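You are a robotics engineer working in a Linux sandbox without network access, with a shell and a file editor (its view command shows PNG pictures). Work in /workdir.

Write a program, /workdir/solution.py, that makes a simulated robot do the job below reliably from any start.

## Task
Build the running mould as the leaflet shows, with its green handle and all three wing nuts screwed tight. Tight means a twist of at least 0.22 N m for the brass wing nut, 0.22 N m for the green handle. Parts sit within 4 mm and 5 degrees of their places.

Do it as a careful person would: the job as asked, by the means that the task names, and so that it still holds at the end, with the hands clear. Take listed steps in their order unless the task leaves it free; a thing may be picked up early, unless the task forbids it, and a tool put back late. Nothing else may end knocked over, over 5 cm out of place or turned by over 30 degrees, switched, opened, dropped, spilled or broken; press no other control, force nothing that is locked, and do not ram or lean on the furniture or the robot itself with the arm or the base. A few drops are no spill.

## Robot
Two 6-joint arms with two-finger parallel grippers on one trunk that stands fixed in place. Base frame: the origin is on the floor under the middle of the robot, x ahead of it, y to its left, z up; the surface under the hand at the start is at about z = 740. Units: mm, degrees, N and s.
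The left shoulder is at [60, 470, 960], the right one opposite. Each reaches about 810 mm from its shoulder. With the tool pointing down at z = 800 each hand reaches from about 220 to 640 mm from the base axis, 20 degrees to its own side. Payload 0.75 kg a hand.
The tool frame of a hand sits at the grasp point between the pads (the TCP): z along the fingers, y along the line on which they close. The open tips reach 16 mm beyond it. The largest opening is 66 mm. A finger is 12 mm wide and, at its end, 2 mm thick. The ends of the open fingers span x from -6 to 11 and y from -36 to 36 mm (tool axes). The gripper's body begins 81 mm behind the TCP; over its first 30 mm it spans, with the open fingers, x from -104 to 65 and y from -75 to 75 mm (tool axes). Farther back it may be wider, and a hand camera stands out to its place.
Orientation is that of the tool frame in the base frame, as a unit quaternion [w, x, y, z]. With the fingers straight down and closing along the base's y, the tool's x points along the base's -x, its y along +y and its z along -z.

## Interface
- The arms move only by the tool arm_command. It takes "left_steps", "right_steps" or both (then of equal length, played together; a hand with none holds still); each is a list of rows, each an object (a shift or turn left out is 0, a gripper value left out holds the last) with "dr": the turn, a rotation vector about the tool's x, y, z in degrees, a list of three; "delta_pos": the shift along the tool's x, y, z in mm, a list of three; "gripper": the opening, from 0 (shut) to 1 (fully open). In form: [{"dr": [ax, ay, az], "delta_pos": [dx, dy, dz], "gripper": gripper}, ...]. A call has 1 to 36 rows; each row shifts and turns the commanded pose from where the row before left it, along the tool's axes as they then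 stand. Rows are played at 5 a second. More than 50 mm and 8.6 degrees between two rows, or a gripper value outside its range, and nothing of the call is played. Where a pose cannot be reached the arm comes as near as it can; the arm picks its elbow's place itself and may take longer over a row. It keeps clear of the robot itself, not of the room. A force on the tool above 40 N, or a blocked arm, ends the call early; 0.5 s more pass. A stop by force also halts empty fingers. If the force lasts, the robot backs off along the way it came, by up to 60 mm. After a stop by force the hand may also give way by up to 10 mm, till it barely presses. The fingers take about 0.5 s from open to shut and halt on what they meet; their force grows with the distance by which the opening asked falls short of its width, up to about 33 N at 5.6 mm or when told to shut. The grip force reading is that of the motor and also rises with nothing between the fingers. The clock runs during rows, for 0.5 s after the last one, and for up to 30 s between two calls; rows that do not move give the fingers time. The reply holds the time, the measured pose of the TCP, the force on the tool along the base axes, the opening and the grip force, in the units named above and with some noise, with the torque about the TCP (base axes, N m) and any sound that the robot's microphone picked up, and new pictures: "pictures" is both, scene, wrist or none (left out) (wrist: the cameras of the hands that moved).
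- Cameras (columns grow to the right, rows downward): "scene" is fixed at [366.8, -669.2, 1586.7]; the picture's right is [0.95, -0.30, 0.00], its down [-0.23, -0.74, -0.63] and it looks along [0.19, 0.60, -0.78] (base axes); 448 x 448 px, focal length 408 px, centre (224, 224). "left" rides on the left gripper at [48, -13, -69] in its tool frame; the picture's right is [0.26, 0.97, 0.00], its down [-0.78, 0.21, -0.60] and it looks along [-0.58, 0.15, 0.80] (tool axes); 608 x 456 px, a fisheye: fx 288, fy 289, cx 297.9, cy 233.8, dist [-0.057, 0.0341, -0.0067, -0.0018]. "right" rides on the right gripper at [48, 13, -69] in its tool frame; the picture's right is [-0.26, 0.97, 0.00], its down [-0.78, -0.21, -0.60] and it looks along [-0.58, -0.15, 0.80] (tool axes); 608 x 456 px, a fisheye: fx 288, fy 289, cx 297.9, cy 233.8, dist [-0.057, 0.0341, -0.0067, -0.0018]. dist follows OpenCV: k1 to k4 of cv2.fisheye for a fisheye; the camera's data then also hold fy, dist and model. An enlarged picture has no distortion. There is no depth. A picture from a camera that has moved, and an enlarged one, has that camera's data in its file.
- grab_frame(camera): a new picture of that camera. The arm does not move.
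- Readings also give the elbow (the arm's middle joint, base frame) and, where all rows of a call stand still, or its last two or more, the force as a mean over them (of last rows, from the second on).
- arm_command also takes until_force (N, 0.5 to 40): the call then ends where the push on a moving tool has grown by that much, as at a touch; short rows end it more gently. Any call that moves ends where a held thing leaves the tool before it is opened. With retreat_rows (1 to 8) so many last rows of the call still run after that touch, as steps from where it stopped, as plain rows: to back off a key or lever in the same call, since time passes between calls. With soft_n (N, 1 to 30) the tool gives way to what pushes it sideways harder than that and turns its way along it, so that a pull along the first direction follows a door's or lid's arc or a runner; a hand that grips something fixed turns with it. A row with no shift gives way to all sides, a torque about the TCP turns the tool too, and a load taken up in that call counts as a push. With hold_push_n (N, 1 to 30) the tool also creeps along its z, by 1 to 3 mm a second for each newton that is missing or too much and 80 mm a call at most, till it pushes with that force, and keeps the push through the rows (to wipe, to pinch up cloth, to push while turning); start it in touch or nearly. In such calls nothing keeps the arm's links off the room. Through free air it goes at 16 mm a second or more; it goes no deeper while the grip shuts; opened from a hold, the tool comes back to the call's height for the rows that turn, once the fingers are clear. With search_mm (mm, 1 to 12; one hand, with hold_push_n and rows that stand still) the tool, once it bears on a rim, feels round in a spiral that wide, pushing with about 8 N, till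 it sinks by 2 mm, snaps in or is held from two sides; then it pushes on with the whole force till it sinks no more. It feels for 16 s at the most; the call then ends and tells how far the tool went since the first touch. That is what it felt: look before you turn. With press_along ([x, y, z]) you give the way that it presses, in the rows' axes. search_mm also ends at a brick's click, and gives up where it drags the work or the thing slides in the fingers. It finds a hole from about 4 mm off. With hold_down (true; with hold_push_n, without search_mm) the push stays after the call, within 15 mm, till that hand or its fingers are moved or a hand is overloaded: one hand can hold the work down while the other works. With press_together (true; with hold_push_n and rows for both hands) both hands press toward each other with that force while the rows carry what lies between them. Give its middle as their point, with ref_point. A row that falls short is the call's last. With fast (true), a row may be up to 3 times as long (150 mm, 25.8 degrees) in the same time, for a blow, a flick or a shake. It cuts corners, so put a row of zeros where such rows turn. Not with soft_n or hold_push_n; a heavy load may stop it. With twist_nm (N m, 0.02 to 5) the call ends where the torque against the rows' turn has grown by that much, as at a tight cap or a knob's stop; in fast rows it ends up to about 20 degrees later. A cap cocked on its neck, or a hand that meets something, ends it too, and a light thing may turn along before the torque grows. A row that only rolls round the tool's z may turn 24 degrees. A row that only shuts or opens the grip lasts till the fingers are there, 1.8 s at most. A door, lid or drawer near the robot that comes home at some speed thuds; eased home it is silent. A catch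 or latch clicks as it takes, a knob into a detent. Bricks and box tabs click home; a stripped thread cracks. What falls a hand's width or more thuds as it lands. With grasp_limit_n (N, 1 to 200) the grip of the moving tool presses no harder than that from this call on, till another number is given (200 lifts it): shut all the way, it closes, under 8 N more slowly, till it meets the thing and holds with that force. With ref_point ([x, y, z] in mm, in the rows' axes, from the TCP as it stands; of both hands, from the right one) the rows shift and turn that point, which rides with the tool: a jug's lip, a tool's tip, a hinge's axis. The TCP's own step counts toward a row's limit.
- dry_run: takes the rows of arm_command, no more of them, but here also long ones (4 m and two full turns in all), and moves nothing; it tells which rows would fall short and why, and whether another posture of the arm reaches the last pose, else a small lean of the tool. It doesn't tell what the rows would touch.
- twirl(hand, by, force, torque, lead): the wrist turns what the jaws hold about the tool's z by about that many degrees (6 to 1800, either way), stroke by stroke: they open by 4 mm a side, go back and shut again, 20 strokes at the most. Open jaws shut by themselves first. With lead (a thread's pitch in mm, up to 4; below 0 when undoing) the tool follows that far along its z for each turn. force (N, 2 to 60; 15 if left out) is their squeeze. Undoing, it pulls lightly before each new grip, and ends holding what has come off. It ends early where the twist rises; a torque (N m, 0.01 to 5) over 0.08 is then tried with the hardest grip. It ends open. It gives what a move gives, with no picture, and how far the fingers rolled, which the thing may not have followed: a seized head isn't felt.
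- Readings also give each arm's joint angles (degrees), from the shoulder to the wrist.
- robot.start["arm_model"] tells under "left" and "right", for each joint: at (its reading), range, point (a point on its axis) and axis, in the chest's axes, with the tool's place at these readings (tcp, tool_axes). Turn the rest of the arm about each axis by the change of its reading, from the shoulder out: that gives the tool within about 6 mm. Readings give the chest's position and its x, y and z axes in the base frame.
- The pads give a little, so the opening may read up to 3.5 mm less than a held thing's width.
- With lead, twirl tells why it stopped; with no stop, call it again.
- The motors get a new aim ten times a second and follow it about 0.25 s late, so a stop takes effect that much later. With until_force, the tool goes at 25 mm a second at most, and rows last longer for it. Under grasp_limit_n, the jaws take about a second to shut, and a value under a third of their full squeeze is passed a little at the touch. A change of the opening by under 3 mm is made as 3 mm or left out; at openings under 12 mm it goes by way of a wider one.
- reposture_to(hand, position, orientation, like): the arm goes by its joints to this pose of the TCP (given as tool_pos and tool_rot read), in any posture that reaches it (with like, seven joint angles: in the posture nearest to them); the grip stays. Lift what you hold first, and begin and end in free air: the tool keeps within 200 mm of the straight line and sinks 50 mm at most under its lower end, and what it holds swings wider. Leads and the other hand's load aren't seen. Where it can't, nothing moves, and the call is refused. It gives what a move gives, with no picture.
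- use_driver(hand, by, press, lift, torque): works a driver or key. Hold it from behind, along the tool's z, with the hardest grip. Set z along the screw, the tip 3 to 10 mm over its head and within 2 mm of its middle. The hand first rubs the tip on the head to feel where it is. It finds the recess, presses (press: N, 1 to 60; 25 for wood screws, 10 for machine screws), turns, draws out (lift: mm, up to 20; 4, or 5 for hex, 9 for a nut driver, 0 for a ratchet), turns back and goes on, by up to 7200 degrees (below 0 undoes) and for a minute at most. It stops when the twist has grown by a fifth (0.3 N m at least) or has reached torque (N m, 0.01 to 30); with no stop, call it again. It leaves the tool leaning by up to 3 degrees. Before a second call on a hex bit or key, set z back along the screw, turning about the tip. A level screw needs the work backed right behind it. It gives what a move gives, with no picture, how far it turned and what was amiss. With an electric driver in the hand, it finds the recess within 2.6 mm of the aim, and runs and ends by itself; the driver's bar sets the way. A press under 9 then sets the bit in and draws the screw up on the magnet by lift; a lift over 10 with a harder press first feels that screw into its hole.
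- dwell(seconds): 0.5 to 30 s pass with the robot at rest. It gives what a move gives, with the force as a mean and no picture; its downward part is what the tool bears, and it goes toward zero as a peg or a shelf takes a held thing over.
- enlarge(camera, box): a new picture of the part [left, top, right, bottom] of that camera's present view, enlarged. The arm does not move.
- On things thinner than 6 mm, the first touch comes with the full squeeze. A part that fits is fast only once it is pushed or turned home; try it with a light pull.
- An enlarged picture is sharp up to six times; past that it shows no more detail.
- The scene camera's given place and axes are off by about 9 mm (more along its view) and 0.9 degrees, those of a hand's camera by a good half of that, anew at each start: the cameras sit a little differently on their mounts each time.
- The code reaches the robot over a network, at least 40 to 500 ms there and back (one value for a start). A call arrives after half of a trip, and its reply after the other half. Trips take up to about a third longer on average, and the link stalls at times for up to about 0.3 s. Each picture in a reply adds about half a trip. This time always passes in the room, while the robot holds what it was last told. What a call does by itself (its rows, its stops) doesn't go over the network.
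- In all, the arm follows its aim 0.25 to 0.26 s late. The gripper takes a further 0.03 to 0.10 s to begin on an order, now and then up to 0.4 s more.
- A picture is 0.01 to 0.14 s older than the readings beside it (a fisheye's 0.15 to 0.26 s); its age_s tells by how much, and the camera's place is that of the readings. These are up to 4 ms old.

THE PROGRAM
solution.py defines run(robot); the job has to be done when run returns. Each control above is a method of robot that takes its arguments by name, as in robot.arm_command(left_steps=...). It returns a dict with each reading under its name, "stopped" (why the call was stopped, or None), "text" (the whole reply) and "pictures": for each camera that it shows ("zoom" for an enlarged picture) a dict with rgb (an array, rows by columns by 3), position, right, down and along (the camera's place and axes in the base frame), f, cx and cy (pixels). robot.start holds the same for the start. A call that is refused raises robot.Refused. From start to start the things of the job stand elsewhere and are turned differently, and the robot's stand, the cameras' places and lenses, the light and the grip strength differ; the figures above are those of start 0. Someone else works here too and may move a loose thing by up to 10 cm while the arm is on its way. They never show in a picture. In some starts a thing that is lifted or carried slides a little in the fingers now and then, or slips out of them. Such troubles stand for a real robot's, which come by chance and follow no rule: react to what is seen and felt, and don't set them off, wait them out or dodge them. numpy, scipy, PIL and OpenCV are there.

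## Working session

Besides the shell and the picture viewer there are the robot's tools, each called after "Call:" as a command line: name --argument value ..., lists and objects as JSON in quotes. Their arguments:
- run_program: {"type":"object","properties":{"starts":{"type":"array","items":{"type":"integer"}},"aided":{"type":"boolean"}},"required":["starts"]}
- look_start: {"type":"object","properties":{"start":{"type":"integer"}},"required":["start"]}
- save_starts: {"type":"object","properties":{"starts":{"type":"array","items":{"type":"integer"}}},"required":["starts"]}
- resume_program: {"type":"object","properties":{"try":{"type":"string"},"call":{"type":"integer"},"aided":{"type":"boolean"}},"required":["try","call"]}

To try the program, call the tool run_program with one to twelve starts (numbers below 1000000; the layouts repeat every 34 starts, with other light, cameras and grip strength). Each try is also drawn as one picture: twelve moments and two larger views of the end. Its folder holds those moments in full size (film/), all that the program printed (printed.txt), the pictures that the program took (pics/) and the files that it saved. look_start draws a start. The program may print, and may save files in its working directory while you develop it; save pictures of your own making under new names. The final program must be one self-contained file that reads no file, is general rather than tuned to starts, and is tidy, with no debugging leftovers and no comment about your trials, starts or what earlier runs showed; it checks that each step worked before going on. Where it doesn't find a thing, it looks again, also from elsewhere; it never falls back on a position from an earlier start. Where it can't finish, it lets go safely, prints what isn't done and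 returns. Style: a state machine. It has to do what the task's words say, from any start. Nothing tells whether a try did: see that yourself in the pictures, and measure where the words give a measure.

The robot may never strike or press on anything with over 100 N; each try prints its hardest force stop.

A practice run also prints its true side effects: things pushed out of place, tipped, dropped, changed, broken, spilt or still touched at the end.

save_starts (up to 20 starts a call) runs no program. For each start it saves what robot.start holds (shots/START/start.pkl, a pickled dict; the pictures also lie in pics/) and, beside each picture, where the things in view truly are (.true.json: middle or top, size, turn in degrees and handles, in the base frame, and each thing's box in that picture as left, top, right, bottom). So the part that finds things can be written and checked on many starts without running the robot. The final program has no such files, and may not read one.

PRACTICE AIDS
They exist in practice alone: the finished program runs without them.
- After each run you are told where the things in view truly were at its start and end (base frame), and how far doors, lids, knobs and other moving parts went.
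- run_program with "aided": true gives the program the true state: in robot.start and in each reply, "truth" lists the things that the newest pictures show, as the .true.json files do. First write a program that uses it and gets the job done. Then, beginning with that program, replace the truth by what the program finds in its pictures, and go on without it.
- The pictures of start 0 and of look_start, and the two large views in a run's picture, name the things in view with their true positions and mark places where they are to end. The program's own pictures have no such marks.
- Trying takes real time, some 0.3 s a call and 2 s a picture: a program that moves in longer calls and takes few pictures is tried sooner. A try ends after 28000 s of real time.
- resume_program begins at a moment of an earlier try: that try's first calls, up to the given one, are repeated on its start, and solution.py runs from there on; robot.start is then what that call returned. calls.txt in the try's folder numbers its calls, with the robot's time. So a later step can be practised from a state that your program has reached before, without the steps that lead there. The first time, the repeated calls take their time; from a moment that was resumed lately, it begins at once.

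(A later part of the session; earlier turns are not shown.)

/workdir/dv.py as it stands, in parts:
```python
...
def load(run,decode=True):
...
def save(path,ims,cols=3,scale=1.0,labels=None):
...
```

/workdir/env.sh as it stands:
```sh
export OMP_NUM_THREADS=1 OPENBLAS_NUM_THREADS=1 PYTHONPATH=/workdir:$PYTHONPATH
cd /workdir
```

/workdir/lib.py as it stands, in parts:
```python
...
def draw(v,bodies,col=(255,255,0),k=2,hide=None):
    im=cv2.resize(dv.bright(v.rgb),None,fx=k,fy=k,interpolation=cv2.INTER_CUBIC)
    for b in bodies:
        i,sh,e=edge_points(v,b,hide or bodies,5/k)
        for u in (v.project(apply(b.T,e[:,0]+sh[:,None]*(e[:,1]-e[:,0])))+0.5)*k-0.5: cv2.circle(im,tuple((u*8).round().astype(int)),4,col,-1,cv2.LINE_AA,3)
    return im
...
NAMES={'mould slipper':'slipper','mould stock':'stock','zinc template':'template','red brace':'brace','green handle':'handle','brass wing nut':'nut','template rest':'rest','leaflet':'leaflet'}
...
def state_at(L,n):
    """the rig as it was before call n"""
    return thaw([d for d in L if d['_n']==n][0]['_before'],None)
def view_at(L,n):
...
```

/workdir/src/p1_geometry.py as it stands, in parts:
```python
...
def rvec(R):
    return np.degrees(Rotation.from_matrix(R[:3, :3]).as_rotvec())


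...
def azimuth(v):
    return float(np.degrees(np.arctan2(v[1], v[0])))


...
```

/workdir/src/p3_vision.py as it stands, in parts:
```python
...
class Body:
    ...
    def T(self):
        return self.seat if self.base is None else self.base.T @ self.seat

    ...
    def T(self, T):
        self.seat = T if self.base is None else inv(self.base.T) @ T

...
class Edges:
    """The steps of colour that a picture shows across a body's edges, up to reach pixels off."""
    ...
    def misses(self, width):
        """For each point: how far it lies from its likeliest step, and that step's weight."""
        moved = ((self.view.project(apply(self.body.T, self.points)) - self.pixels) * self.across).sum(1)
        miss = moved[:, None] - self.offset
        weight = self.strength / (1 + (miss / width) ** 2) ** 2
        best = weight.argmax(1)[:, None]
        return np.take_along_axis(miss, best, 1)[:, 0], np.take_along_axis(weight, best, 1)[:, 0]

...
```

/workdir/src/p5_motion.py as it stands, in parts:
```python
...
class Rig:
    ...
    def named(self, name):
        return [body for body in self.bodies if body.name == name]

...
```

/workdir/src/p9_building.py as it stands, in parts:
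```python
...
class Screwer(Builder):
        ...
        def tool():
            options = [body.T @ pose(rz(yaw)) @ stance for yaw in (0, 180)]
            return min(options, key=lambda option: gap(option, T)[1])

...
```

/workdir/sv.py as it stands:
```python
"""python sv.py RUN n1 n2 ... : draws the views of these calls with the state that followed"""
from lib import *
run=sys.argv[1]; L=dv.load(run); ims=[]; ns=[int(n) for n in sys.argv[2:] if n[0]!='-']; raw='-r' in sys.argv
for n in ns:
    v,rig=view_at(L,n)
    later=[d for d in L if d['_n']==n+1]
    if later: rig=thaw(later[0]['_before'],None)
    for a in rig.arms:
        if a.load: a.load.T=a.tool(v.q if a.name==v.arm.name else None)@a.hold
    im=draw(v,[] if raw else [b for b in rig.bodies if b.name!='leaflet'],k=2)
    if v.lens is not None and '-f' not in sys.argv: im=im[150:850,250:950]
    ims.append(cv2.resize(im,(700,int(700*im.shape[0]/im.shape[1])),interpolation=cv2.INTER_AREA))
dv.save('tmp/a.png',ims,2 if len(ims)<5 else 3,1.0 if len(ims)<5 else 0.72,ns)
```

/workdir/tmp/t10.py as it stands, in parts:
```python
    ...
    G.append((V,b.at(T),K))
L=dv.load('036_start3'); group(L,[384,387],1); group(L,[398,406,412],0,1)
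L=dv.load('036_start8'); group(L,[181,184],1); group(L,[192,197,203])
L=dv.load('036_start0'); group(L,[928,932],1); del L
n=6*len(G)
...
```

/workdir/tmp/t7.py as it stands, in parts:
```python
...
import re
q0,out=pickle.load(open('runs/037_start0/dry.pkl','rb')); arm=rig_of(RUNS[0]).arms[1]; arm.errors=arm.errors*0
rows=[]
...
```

View /workdir/tmp/a.png

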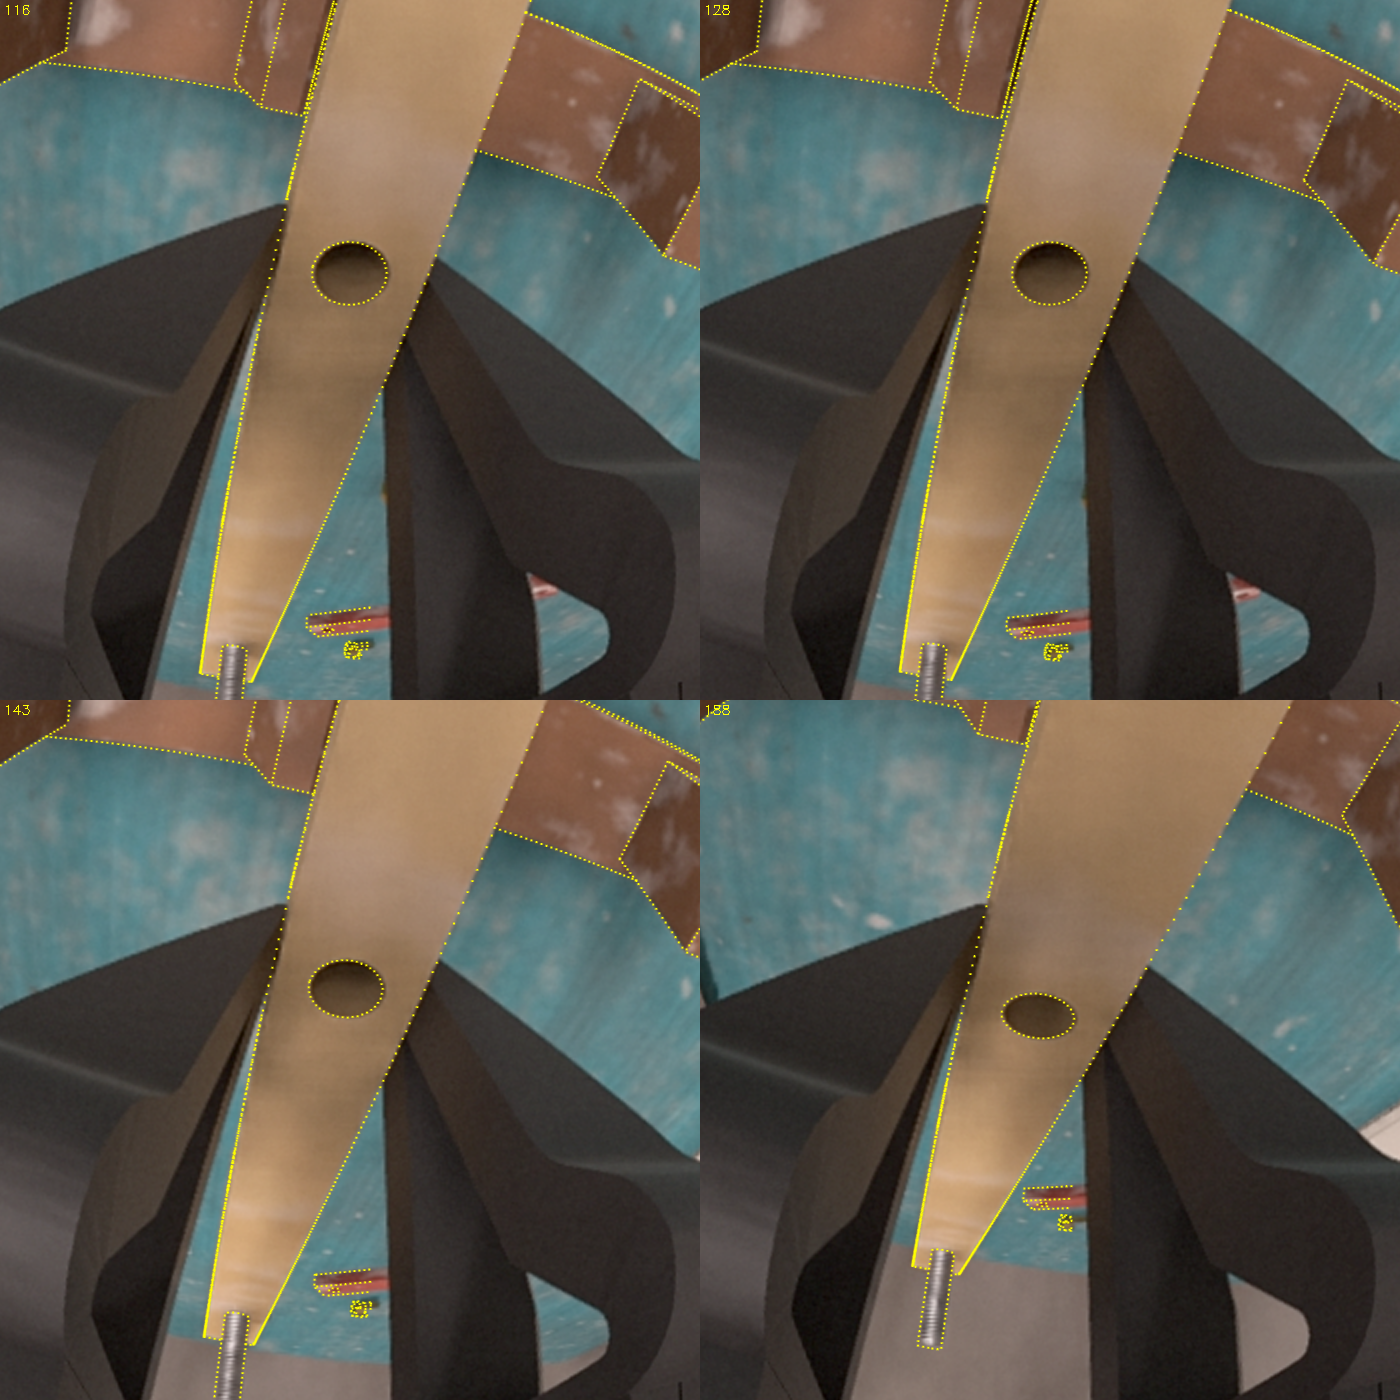

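```bash
. /workdir/env.sh; cd /workdir; timeout 120 python sv.py 036_start17 76 80 96 113 -f; cat > tmp/t11.py <<'E'
from lib import *
L=dv.load('036_start17',False)
for n in (3,76,96,113,116,128,143):
    d=[d for d in L if d['_n']==n][0]
    for t in d.get('truth') or []:
        if 'slipper' in t['name'] or 'stock' in t['name']: print(n,{k:v for k,v in t.items() if k not in('box',)})
    if n>72:
        r=state_at(L,n+1)
        for b in r.bodies:
            if b.name in('slipper','stock'): print('   est',b.name,b.T[:3,3],b.centre,azimuth(b.T[:3,0]),rvec(b.T))
E
timeout 100 python tmp/t11.py
```

```text
3 {'name': 'mould slipper', 'centre': [437.0, 91.0, 791.0], 'size': [260.0, 50.0, 103.0], 'yaw': -179.0, 'tilt': 0, 'foot_top_z': [740.0, 843.0]}
3 {'name': 'mould stock', 'centre': [464.0, 263.0, 791.0], 'size': [18.0, 221.0, 103.0], 'yaw': -95.0, 'tilt': 0, 'foot_top_z': [740.0, 843.0]}
76 {'name': 'mould slipper', 'centre': [437.0, 91.0, 791.0], 'size': [260.0, 50.0, 103.0], 'yaw': -179.0, 'tilt': 0, 'foot_top_z': [740.0, 843.0]}
76 {'name': 'mould stock', 'centre': [464.0, 263.0, 791.0], 'size': [18.0, 221.0, 103.0], 'yaw': -95.0, 'tilt': 0, 'foot_top_z': [740.0, 843.0]}
   est stock [407.64 268.59 740.  ] [463.95 263.25 791.28] -95.44756124246385 [ -0.09   0.04 -95.45]
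   est slipper [435.93  92.3  739.32] [435.68  92.22 790.72] -179.18001590698069 [   0.44    0.12 -179.18]
96 {'name': 'mould slipper', 'centre': [341.0, 100.0, 791.0], 'size': [260.0, 50.0, 103.0], 'yaw': -180.0, 'tilt': 0, 'foot_top_z': [740.0, 843.0]}
96 {'name': 'mould stock', 'centre': [464.0, 263.0, 791.0], 'size': [18.0, 221.0, 103.0], 'yaw': -95.0, 'tilt': 0, 'foot_top_z': [740.0, 843.0]}
   est stock [407.64 268.59 740.  ] [463.95 263.25 791.28] -95.44756124246385 [ -0.09   0.04 -95.45]
   est slipper [340.21 100.81 739.4 ] [339.9  100.74 790.8 ] 179.99583022671814 [ -0.53  -0.13 180.  ]
113 {'name': 'mould slipper', 'centre': [341.0, 100.0, 791.0], 'size': [260.0, 50.0, 103.0], 'yaw': -180.0, 'tilt': 0, 'foot_top_z': [740.0, 843.0]}
113 {'name': 'mould stock', 'centre': [342.0, 36.0, 874.0], 'size': [18.0, 221.0, 103.0], 'yaw': -180.0, 'tilt': 1, 'foot_top_z': [822.0, 925.0]}
   est stock [340.95  95.22 825.  ] [341.54  38.12 875.68] -179.60055430854484 [  -0.34    1.06 -179.6 ]
   est slipper [340.59 100.39 739.91] [340.6  100.35 791.31] -179.85384670037553 [  -0.02    0.06 -179.85]
116 {'name': 'mould slipper', 'centre': [341.0, 100.0, 791.0], 'size': [260.0, 50.0, 103.0], 'yaw': -180.0, 'tilt': 0, 'foot_top_z': [740.0, 843.0]}
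116 {'name': 'mould stock', 'centre': [342.0, 33.0, 858.0], 'size': [18.0, 221.0, 103.0], 'yaw': -180.0, 'tilt': 1, 'foot_top_z': [806.0, 911.0]}
   est stock [340.66  91.94 809.02] [340.79  35.39 860.32] -179.8019989425166 [   0.12    0.08 -179.8 ]
   est slipper [340.68 100.24 739.89] [340.66 100.17 791.29] -179.8413189662351 [   0.03    0.13 -179.84]
128 {'name': 'mould slipper', 'centre': [341.0, 100.0, 791.0], 'size': [260.0, 50.0, 103.0], 'yaw': -180.0, 'tilt': 0, 'foot_top_z': [740.0, 843.0]}
128 {'name': 'mould stock', 'centre': [342.0, 33.0, 852.0], 'size': [18.0, 221.0, 103.0], 'yaw': -180.0, 'tilt': 1, 'foot_top_z': [800.0, 905.0]}
   est stock [340.97  91.26 802.61] [340.96  34.88 854.09] -179.84144324712983 [   0.29   -0.21 -179.84]
   est slipper [340.38 100.14 739.77] [340.36 100.09 791.17] -179.7538124469433 [   0.04    0.08 -179.75]
143 {'name': 'mould slipper', 'centre': [341.0, 100.0, 791.0], 'size': [260.0, 50.0, 103.0], 'yaw': -180.0, 'tilt': 0, 'foot_top_z': [740.0, 843.0]}
143 {'name': 'mould stock', 'centre': [340.0, 32.0, 854.0], 'size': [18.0, 221.0, 103.0], 'yaw': -180.0, 'tilt': 1, 'foot_top_z': [801.0, 906.0]}
   est stock [338.69  90.65 803.58] [338.62  34.32 855.11] -179.95963585035457 [   0.2    -0.29 -179.96]
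   est slipper [340.3  100.31 739.9 ] [340.27 100.26 791.3 ] -179.7945904525323 [   0.05    0.09 -179.79]
```

View /workdir/tmp/a.png

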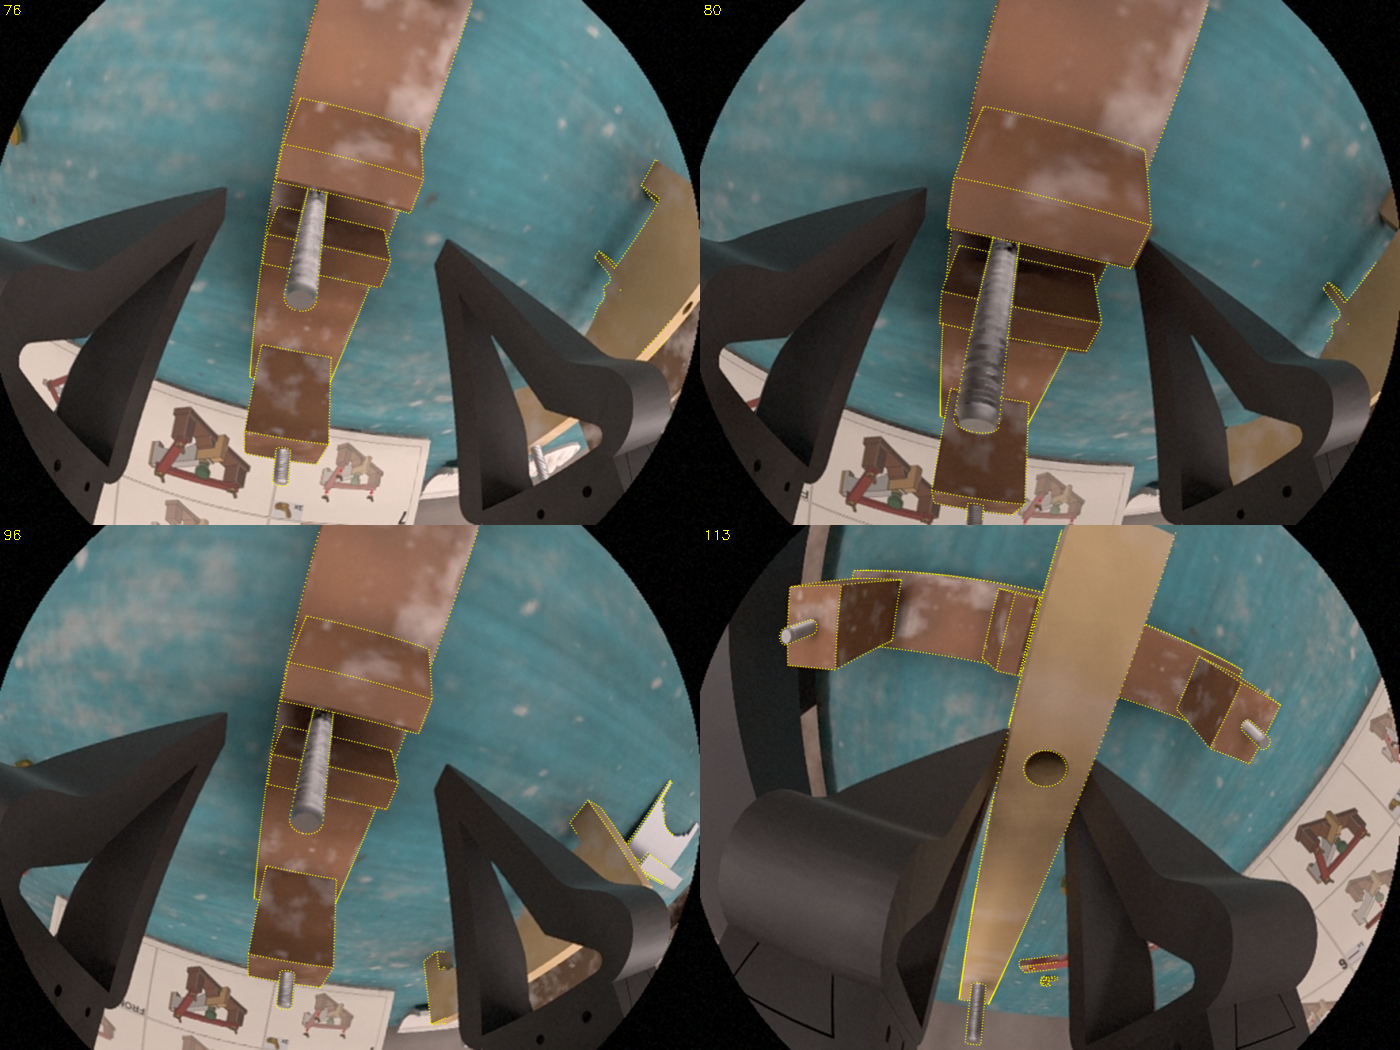

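```bash
. /workdir/env.sh; cd /workdir; cat > tmp/t12.py <<'E'
from lib import *
ims=[]
for run in ('036_start17','036_start0','036_start3','036_start8'):
    L=dv.load(run)
    n=[int(l[1:l.index(']')]) for l in open(f'runs/{run}/printed.txt') if 'inspect stock' in l][0]
    v,rig=view_at(L,n); arm=v.arm; b=arm.load; b.T=arm.tool(v.q)@arm.hold
    print(run,n,v.focal,v.middle,v.lens,arm.width,arm.errors[11:])
    d=[d for d in L if d['_n']==n][0]
    r2=state_at(L,n+1); b2=[a for a in r2.arms if a.name==arm.name][0].load
    print([t['centre'] for t in d['truth'] if 'stock' in t['name']],'before',b.centre,'after',b2.centre, rvec(b.T),rvec(b2.T))
    im=draw(v,[b],k=3)
    ims.append(im[0:1368,500:1300])
    for bb in (b,b2):
        e=Edges(v,bb,[bb],3); m,w=e.misses(2)
        print('   ',' '.join(f'{i}:{(m[e.index==i]*w[e.index==i]).sum()/(w[e.index==i].sum()+1e-6):.1f}({w[e.index==i].sum():.0f}/{(e.index==i).sum()})' for i in np.unique(e.index) if (e.index==i).sum()>2))
dv.save('tmp/a.png',ims[:2],2,1.0)
E
timeout 200 python tmp/t12.py
```

```text
036_start17 110 [288. 289.] [297.4 233.3] [-0.06  0.03 -0.01 -0.  ] 17.6 [1.77 2.83 2.57 0.02 0.02 0.08]
[[464.0, 264.0, 834.0]] before [462.79 264.64 834.63] after [461.71 264.83 836.74] [  0.24   0.8  -95.8 ] [  0.47   1.03 -95.59]
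    2:1.7(26/81) 33:-1.2(2/4) 34:-0.3(14/16) 35:-0.0(55/79) 36:-0.5(3/4) 37:0.1(9/9) 39:-0.1(25/25) 40:-0.0(3/3) 51:-1.0(3/4) 52:-1.5(1/3) 53:-1.5(2/4) 65:1.0(2/4) 68:-0.3(3/3) 100:-0.4(6/10) 109:0.7(8/10)
    2:-0.0(81/82) 33:-0.3(3/3) 34:0.3(14/17) 35:-0.0(62/80) 36:-1.1(2/3) 37:0.1(9/9) 39:0.0(24/25) 40:-0.5(3/3) 50:-0.5(3/4) 51:-0.5(3/4) 52:-1.1(2/3) 53:-0.9(3/4) 65:0.1(4/4) 68:1.8(1/3) 100:-0.5(6/11) 109:0.9(5/11)
036_start0 857 [288. 289.] [297.4 233.3] [-0.06  0.03 -0.01 -0.  ] 17.3 [ 1.08  5.05  1.52 -0.18  0.03 -0.14]
[[480.0, 214.0, 834.0]] before [482.32 217.11 834.17] after [482.64 217.16 834.79] [  0.5    0.73 -77.3 ] [  0.97   0.47 -77.16]
    2:-0.5(46/55) 3:0.7(14/18) 4:0.4(6/7) 6:0.3(11/12) 17:-0.1(5/5) 18:-0.1(5/5) 19:-0.1(5/5) 20:-0.1(5/5) 21:-0.1(5/5) 22:-0.1(3/3) 35:-0.6(47/58) 69:-0.5(7/10)
    2:-0.0(53/56) 3:0.1(17/17) 4:0.1(7/7) 5:-0.1(3/3) 6:-0.0(12/12) 17:-0.2(5/5) 18:-0.1(5/5) 19:-0.0(4/4) 20:0.0(6/6) 21:0.1(4/4) 22:0.1(3/3) 35:0.0(56/57) 69:0.1(9/10)
036_start3 316 [288. 289.] [297.4 233.3] [-0.06  0.03 -0.01 -0.  ] 17.3 [ 2.39  4.33 -8.11  0.53 -0.33 -0.07]
[[596.0, 117.0, 835.0]] before [593.05 120.34 834.71] after [593.52 120.05 835.52] [   0.33    0.18 -117.67] [   1.25   -0.05 -117.61]
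    2:-0.8(37/53) 35:-0.9(37/56) 69:-1.2(5/10)
    2:-0.0(51/53) 3:-0.3(6/6) 35:0.0(52/53) 69:-0.0(10/10)
036_start8 110 [288. 289.] [297.4 233.3] [-0.06  0.03 -0.01 -0.  ] 17.6 [ 1.88  0.32 -2.5  -0.49  0.62 -0.1 ]
[[407.0, 275.0, 835.0]] before [411.77 270.59 835.5 ] after [412.34 270.91 835.49] [ -0.21  -0.03 -75.82] [ -0.     0.14 -76.05]
    2:0.4(56/80) 34:-0.3(9/12) 35:0.1(51/78) 36:-2.7(1/5) 37:-1.9(3/9) 39:-1.1(12/23) 68:0.6(2/3) 69:-3.2(0/4) 100:0.1(10/11) 109:0.9(5/11)
    2:0.1(72/80) 34:-0.6(7/11) 35:-0.1(67/79) 36:-0.3(5/5) 37:-0.1(9/9) 39:0.2(22/23) 40:-0.2(3/3) 69:-0.7(4/5) 100:0.6(8/10) 109:0.7(6/10)
```

View /workdir/tmp/a.png

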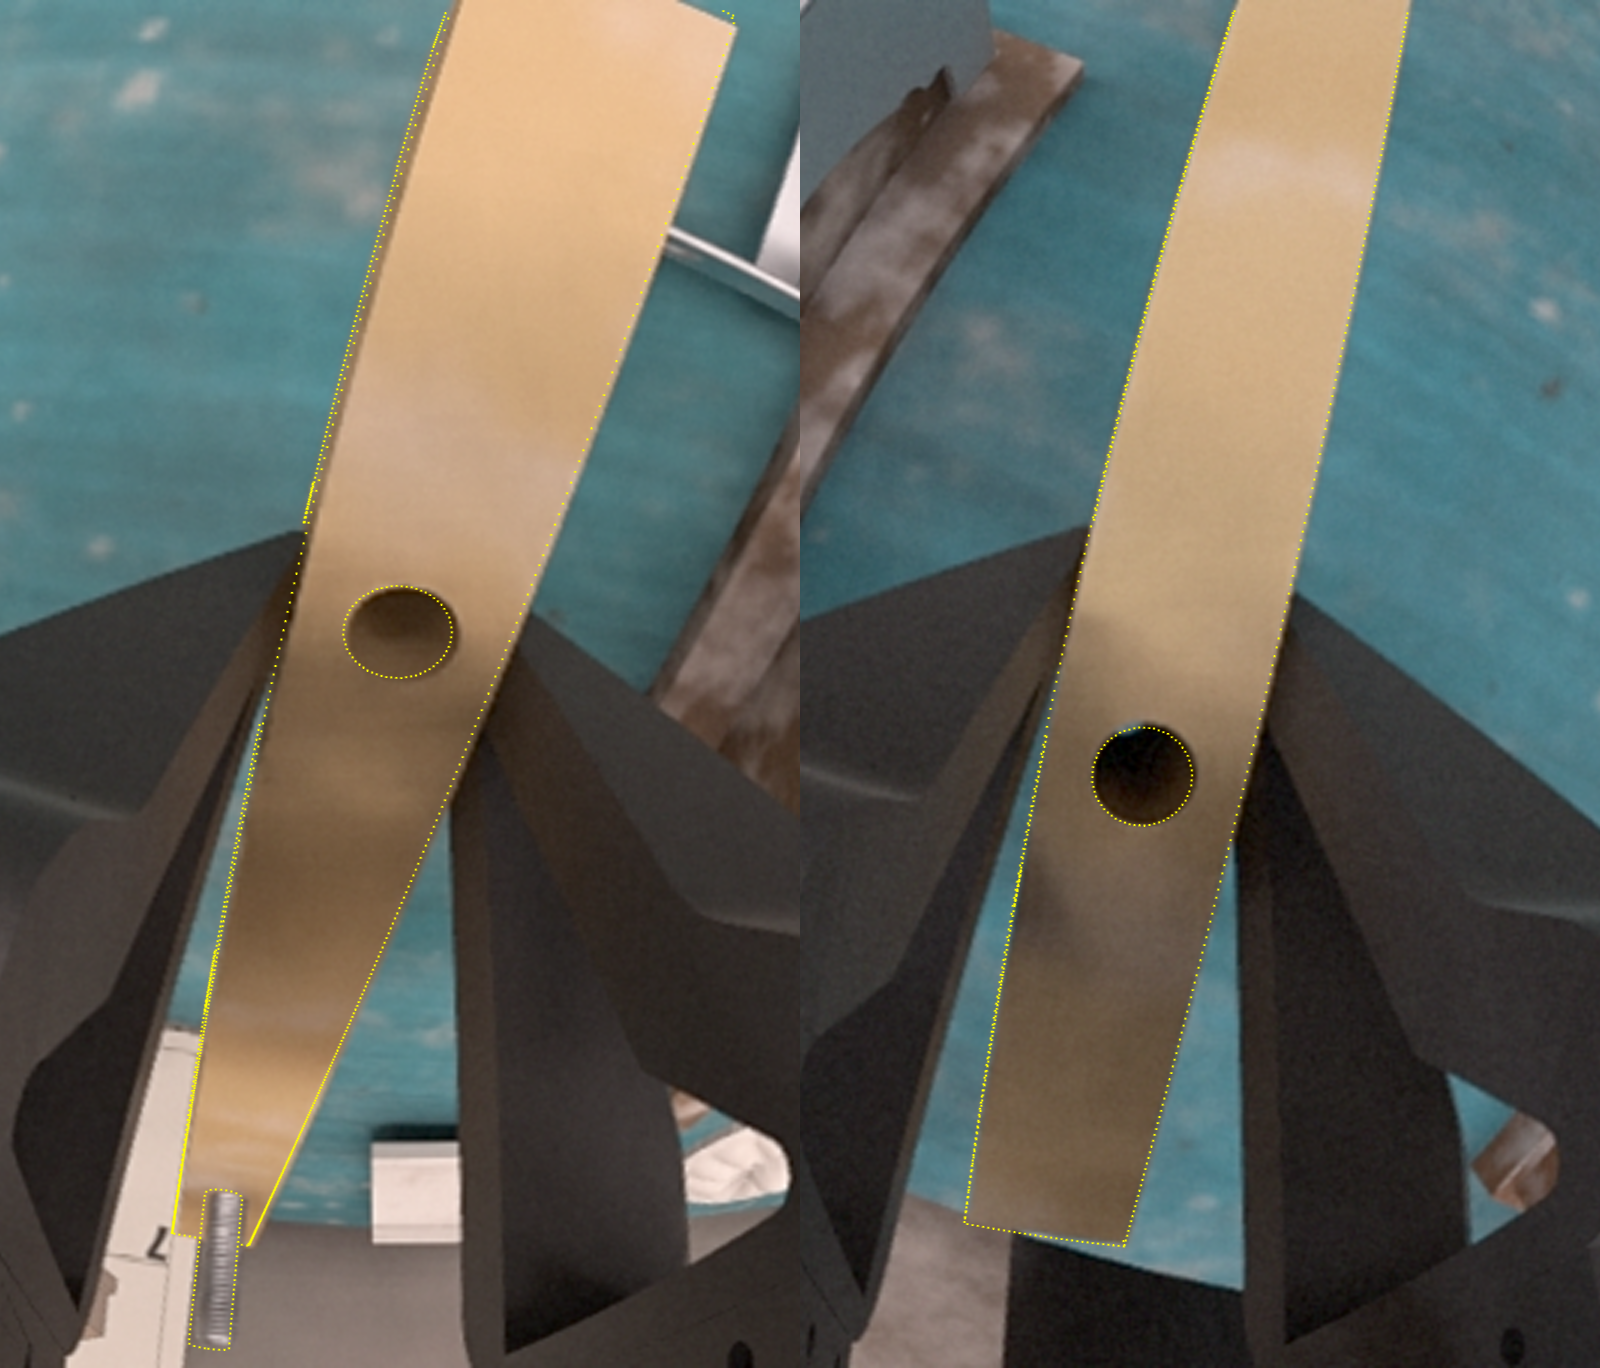

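```bash
. /workdir/env.sh; cd /workdir; awk '/== TEMPLATE/{f=1} f' runs/036_start8/printed.txt | head -62 | cut -c1-150; timeout 120 python sv.py 036_start8 215 239 254 281 -f; cat > tmp/t11.py <<'E'
from lib import *
L=dv.load('036_start8',False)
for n in (215,239,254,281):
    d=[d for d in L if d['_n']==n][0]
    r=state_at(L,n+1)
    for t in d.get('truth') or []:
        nm=NAMES[t['name']]
        if nm in('slipper','stock','template'):
            b=r.named(nm)[0]; print(n,nm,t['centre'],t['yaw'],t['tilt'],t['foot_top_z'],'est-true',b.centre-t['centre'],f'{azimuth(b.T[:3,0]):.1f}')
E
timeout 100 python tmp/t11.py
```

```text
[177] == TEMPLATE
[177] template lS(653,328|t2) lA(356,6|t57) rA(356,6|t34) rG(394,39|t30)
[181] confirm template 0.67 [ 0.54 -0.37  3.48 -2.06 -3.36 -0.3 ]
[184] confirm template 0.67 [-0.65  0.16  0.19  0.78  0.47  0.09]
[189] inspect template 0.61 [-1.05 -0.24 -2.57  3.47  1.74  0.15] 15.70
[189] template lA(356,6|t58) rA(356,6|t34) rG(394,39|t30)
[192] inspect template 0.70 [ 0.58  0.25  0.46 -1.34  0.44 -0.14] 15.70
[197] taker sees 0.93 [-2.36  0.87  1.27  0.78  1.44 -0.27]
[203] taker sees 0.91 [ 1.06 -0.88 -1.1  -0.41  0.07 -0.61]
[210] inspect template 0.85 [-1.49 -1.07  0.67  0.95 -1.06  0.05] 22.90
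[210] template rG(394,39|t31)
[215] inspect template 0.86 [-0.29 -0.28 -0.45  0.11  0.48  0.17] 22.90
[215] track 0.70 410 [-0.85 -0.27 -0.02  0.01] stock yaw 0.01
[219] feed [-1.2  0.9 75.7] tip 109.5
[222] feed [ 0.2  0.8 64.4] tip 109.2
[225] feed [-1.6  0.4 52.8] tip 109.3
[228] feed [-0.6  0.9 50.1] tip 109.1
[231] feed [-1.2  0.3 47.1] tip 109.4
[234] feed [-2.3  1.3 42. ] tip 109.4
[239] inspect template 0.80 [-0.13 -0.14  0.13  0.03 -0.11 -0.09] 22.90
[239] track 0.69 292 [-0.06 -0.14 -0.21  0.1 ] stock yaw -0.73
[242] feed [ 0.3  0.3 37.8] tip 109.5
[245] feed [ 0.6  1.4 33.8] tip 109.5
[248] feed [ 2.1  1.9 33.3] tip 109.1
[251] feed [ 0.4  0.8 32.4] tip 106.0
[254] inspect template 0.82 [-0.18 -0.09  0.23  0.03 -0.22 -0.1 ] 22.90
[254] track 0.69 328 [-0.14  0.02 -0.21  0.01] stock yaw -0.17
[257] feed [-1.2  0.2 29.2] tip 106.0
[260] feed [-0.5  0.4 25.7] tip 106.0
[263] feed [ 0.3  0.6 20.6] [-0.8  0.6 20.4] tip 106.0
[266] feed [ 0.7  1.7 14.8] [-0.6  1.7 14.3] tip 106.1
[269] feed [ 0.4  2.3 13.5] [ 0.7  2.3 14.7] tip 106.4
[272] feed [ 1.4  2.4 13.3] [ 2.3  2.5 14.5] tip 106.6
[275] feed [ 1.6  2.4 13.3] [-0.1  2.5 14.4] tip 106.9
[278] feed [ 2.2  2.4 13.3] [ 2.   2.4 14.2] tip 107.0
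[281] inspect template 0.86 [-0.16  0.07  0.27 -0.02 -0.16  0.08] 22.90
[281] track 0.75 416 [-0.02 -0.05 -0.29  0.01] stock yaw 1.74
[284] feed [ 2.2  2.2 13.3] [ 2.1  2.2 13.5] tip 106.6
[287] feed [ 2.   2.  13.6] [ 1.9  2.  13.6] tip 106.5
[290] inspect template 0.85 [-0.06 -0.02  0.01  0.01  0.04  0.03] 22.90
[290] track 0.66 323 [ 0.06 -0.09 -0.32  0.02] stock yaw 2.84
[293] feed [ 2.3  2.1 13.5] [ 1.3  2.1 13.4] tip 106.2
[296] feed [ 2.3  2.3 13.5] [ 1.3  2.3 13.3] tip 105.4
[299] inspect template 0.85 [-0.15  0.08  0.13 -0.06 -0.15 -0.08] 22.90
[299] track 0.64 386 [ 0.15  0.05 -0.26 -0.02] stock yaw 4.05
[302] feed [ 2.3  2.3 13.5] [ 3.1  2.3 13.1] tip 105.2
[305] feed [ 2.2  2.3 13.8] [ 3.   2.3 13.2] tip 105.1
[308] inspect template 0.83 [-0.44  0.29  0.09 -0.09 -0.11  0.18] 22.90
[308] track 0.68 424 [ 0.01 -0.02 -0.25  0.01] stock yaw 3.70
[311] feed [ 2.3  2.4 13.7] [ 2.3  2.4 13.2] tip 104.6
[314] feed [ 2.1  2.5 13.6] [ 1.7  2.5 13.3] tip 104.2
[317] inspect template 0.85 [-0.17  0.2   0.05 -0.06 -0.07  0.17] 22.90
[317] track 0.66 431 [ 0.1   0.09 -0.29  0.08] stock yaw 3.87
[320] feed [ 2.1  2.7 13.3] [ 0.   2.7 13.3] tip 103.6
[323] feed [ 2.   2.9 12.9] [-0.2  2.9 13.4] tip 102.4
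[326] inspect template 0.83 [ 0.34  0.34 -0.07 -0.26 -0.01 -0.44] 22.90
[326] track 0.65 411 [ 0.09  0.23 -0.3  -0.08] stock yaw 4.66
[329] feed [ 2.3  2.8 13. ] [ 4.   2.9 13.2] tip 103.0
[332] feed [ 2.4  2.8 13.2] [ 4.1  2.8 13.3] tip 103.4
[335] inspect template 0.84 [ 0.09  0.06 -0.03 -0.02  0.01  0.02] 22.70
[335] track 0.69 447 [ 0.11  0.05 -0.32  0.01] stock yaw 4.31
[338] feed [ 2.1  2.7 13.2] [ 1.   2.7 13.3] tip 103.2
215 slipper [397.0, 44.0, 791.0] 91.0 0 [740.0, 843.0] est-true [ 3.24 -5.36  0.38] 90.7
215 stock [333.0, 42.0, 791.0] 91.0 0 [740.0, 843.0] est-true [ 3.43 -4.15  0.38] 90.7
215 template [320.0, 82.0, 864.0] 91.0 1 [828.0, 899.0] est-true [ 4.02 -3.9  -0.39] 90.5
239 slipper [397.0, 44.0, 791.0] 91.0 0 [740.0, 843.0] est-true [ 3.58 -5.54  0.19] 90.7
239 stock [333.0, 42.0, 791.0] 91.0 0 [740.0, 843.0] est-true [ 3.79 -4.35  0.19] 89.9
239 template [321.0, 43.0, 818.0] 90.0 1 [782.0, 854.0] est-true [ 3.58 -4.56 -0.15] 89.7
254 slipper [397.0, 44.0, 791.0] 91.0 0 [740.0, 843.0] est-true [ 3.48 -5.69  0.19] 90.6
254 stock [333.0, 42.0, 791.0] 91.0 0 [740.0, 843.0] est-true [ 3.68 -3.58  0.13] 90.5
254 template [320.0, 42.0, 810.0] 91.0 1 [774.0, 847.0] est-true [ 4.45 -4.54  0.39] 90.5
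281 slipper [397.0, 43.0, 791.0] 91.0 0 [740.0, 843.0] est-true [ 3.62 -4.52  0.11] 90.6
281 stock [333.0, 42.0, 791.0] 91.0 0 [740.0, 843.0] est-true [ 5.79 -3.68 -0.02] 92.3
281 template [321.0, 44.0, 791.0] 93.0 1 [756.0, 826.0] est-true [ 3.76 -3.77 -0.61] 92.3
```

View /workdir/tmp/a.png

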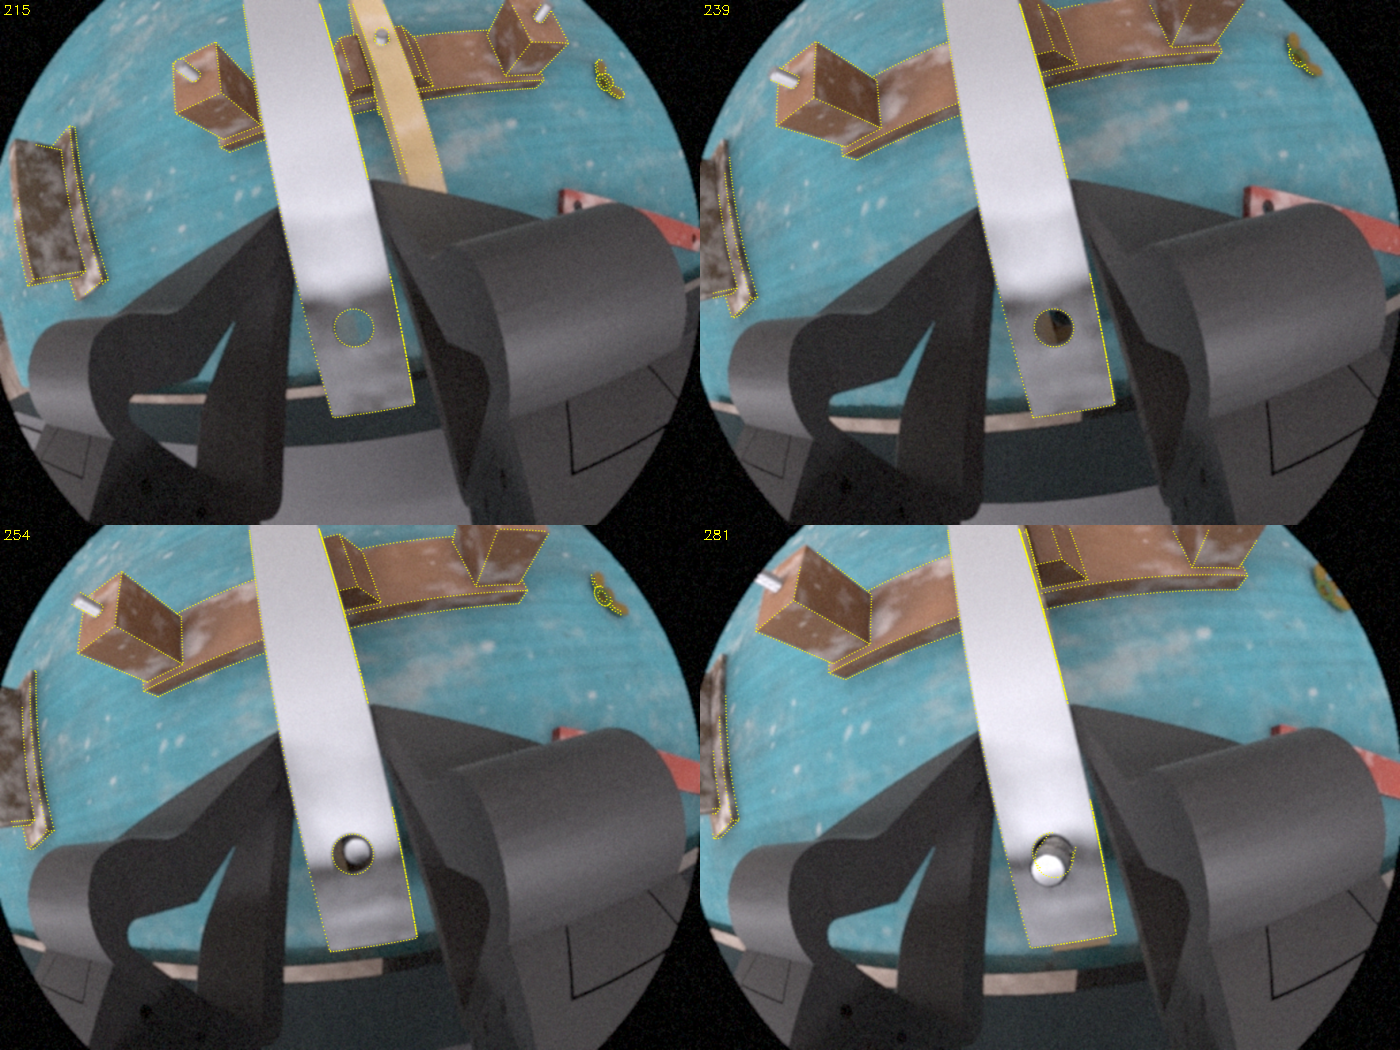

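```bash
. /workdir/env.sh; cd /workdir; cat ed.py tsim.py tall.sh; grep -n "slid" runs/036_start*/printed.txt | head; python - <<'E'
from lib import *
L=dv.load('037_start0',False)
for d in L[-6:]: print(d['_n'],d['_name'],d.get('stopped'),repr((d.get('text') or ''))[:420])
E
```

```text
def sub(f,*pairs):
    f='/workdir/src/'+f if '/' not in f else f
    import glob; f=glob.glob(f+'*')[0] if not f.endswith('.py') else f
    s=open(f).read()
    for a,b in zip(pairs[::2],pairs[1::2]):
        assert s.count(a)==1,(f,a,s.count(a)); s=s.replace(a,b)
    open(f,'w').write(s)
def between(f,a,b,new):
    import glob; f=glob.glob('/workdir/src/'+f+'*')[0]
    s=open(f).read(); i=s.index(a); j=s.index(b,i) if b else len(s); open(f,'w').write(s[:i]+new+s[j:])
"""kinematic dry run of the planning on the surveyed layouts"""
from lib import *
class Sim(Job):
    def pick(s,arm,body,grasp): arm.load,arm.hold,arm.grasp=body,inv(grasp.T),grasp; s.log+='p'
    def put(s,arm,T): arm.load.T=T; arm.load=None; s.log+='d'
    def hand_over(s,giver,T,taker,grasp): b=giver.load; b.T=T; giver.load=None; taker.load,taker.hold,taker.grasp=b,inv(grasp.T),grasp; s.log+='H'
    def bring(s,body,goals,costs=0.0,ghosts=(),aside=False):
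        P=Plan(s,body,goals,costs,ghosts,aside)
        if not P.steps: s.slide(body); P=Plan(s,body,goals,costs,ghosts,aside)
        s.log+=f' {body.name[:2]}{"~" if aside else ""}{P.total:.0f}'
        if V: print(body.name,aside,round(P.total,1),show(P.steps))
        if not P.steps: raise Stuck(body)
        step=P.steps[-1]; s.log+=''.join('p-dH'[x.kind] for x in P.steps[:-1]).replace('dp','d').replace('HH','H')[1:]
        step.arm.load,step.arm.hold,step.arm.grasp=body,inv(step.grasp.T),step.grasp
        return step
    def put(s,arm,T): arm.load.T=T; arm.load=None
    def lower(s,arm,state,way): b=arm.load; arm.load=None; s.mount(b,s.seats(state)[way]); s.log+=arm.name[0]
    def start_thread(s,arm,stud): b=arm.load; arm.load=None; s.mount(b,pose(rz(s.random.uniform(0,360)),s.stud(stud)-7*Z)); s.log+=arm.name[0]
    def slide(s,body):
        w=best_slide(s,body)
        if not w: raise Stuck(body)
        c=picking_cost(s,body,s.others(body)); body.T=shifted(body.T,w[2]); s.log+=f' SLIDE-{body.name[:2]}({c:.1f}>{picking_cost(s,body,s.others(body)):.1f},{norm(w[2]):.0f})'
    def run_down(s,*a): pass
    def tighten(s,state,body):
        c,arm,T,prop=s.team(state,body); s.log+=f'[{c:.1f}]'; return True
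V='-v' in sys.argv
def trace(rig,*a):
    if a[0]=='site?': rig.log+=f'<{a[1][0]:.0f},{a[1][1]:.0f},{a[2]:.0f}:{a[3]:.0f}+{a[4]:.0f}>'
for run in RUNS:
    n=int(run.split('start')[1])
    if not eval(sys.argv[1]): continue
    t=time.time(); rig=rig_of(run); rig.__class__=Sim; rig.__dict__.update(site=None,trouble=None,parts={},finished={State.SURVEY},setbacks=collections.Counter(),log='')
    for a in rig.arms: a.push=0.0
    try:
        rig.prepare(); rig.set_slipper(); rig.log+=' |'
        for st,p in PLACES.items():
            if p.stud: (rig.screw_on if p.part in SCREWS else rig.put_on)(st)
    except Setback as e: rig.log+=f' !!! {e}'
    print(n,f'{time.time()-t:.0f}s',rig.site[:2,3].round(),round(azimuth(rig.site[:3,0])),rig.log,flush=True)
. /workdir/env.sh
(timeout 1500 python tsim.py "n%2==0 and ${1:-True}" > tmp/s1 2>&1 & timeout 1500 python tsim.py "n%2==1 and ${1:-True}" > tmp/s2 2>&1; wait); cat tmp/s1 tmp/s2 | sort -n
runs/036_start0/printed.txt:62:[670] slide slipper right [-30.61  73.91   0.  ] 40.15
runs/036_start0/printed.txt:64:[677] slid [10.52 -7.92  0.6 ]
runs/036_start3/printed.txt:15:[98] slide brace right [ -61.23 -147.82    0.  ] 34.63
runs/036_start3/printed.txt:17:[106] slid [ 1.49  0.52 -5.11]
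runs/036_start3/printed.txt:26:[138] slide brace right [  -0. -120.    0.] 27.13
runs/036_start3/printed.txt:28:[145] slid [ 0.04  1.52 -4.14]
runs/036_start3/printed.txt:43:[260] slide brace right [-80.   0.   0.] 33.76
runs/036_start3/printed.txt:45:[272] slid [-3.1  -9.28 66.11]
runs/036_start3/printed.txt:47:[280] slide brace right [-80.   0.   0.] 33.76
runs/036_start3/printed.txt:49:[291] slid [ -2.72 -10.13  66.12]Traceback (most recent call last):
  File "<stdin>", line 2, in <module>
  File "/workdir/dv.py", line 6, in load
    with open(f'/workdir/runs/{run}/log.pkl','rb') as f:
         ~~~~^^^^^^^^^^^^^^^^^^^^^^^^^^^^^^^^^^^^^
FileNotFoundError: [Errno 2] No such file or directory: '/workdir/runs/037_start0/log.pkl'
```

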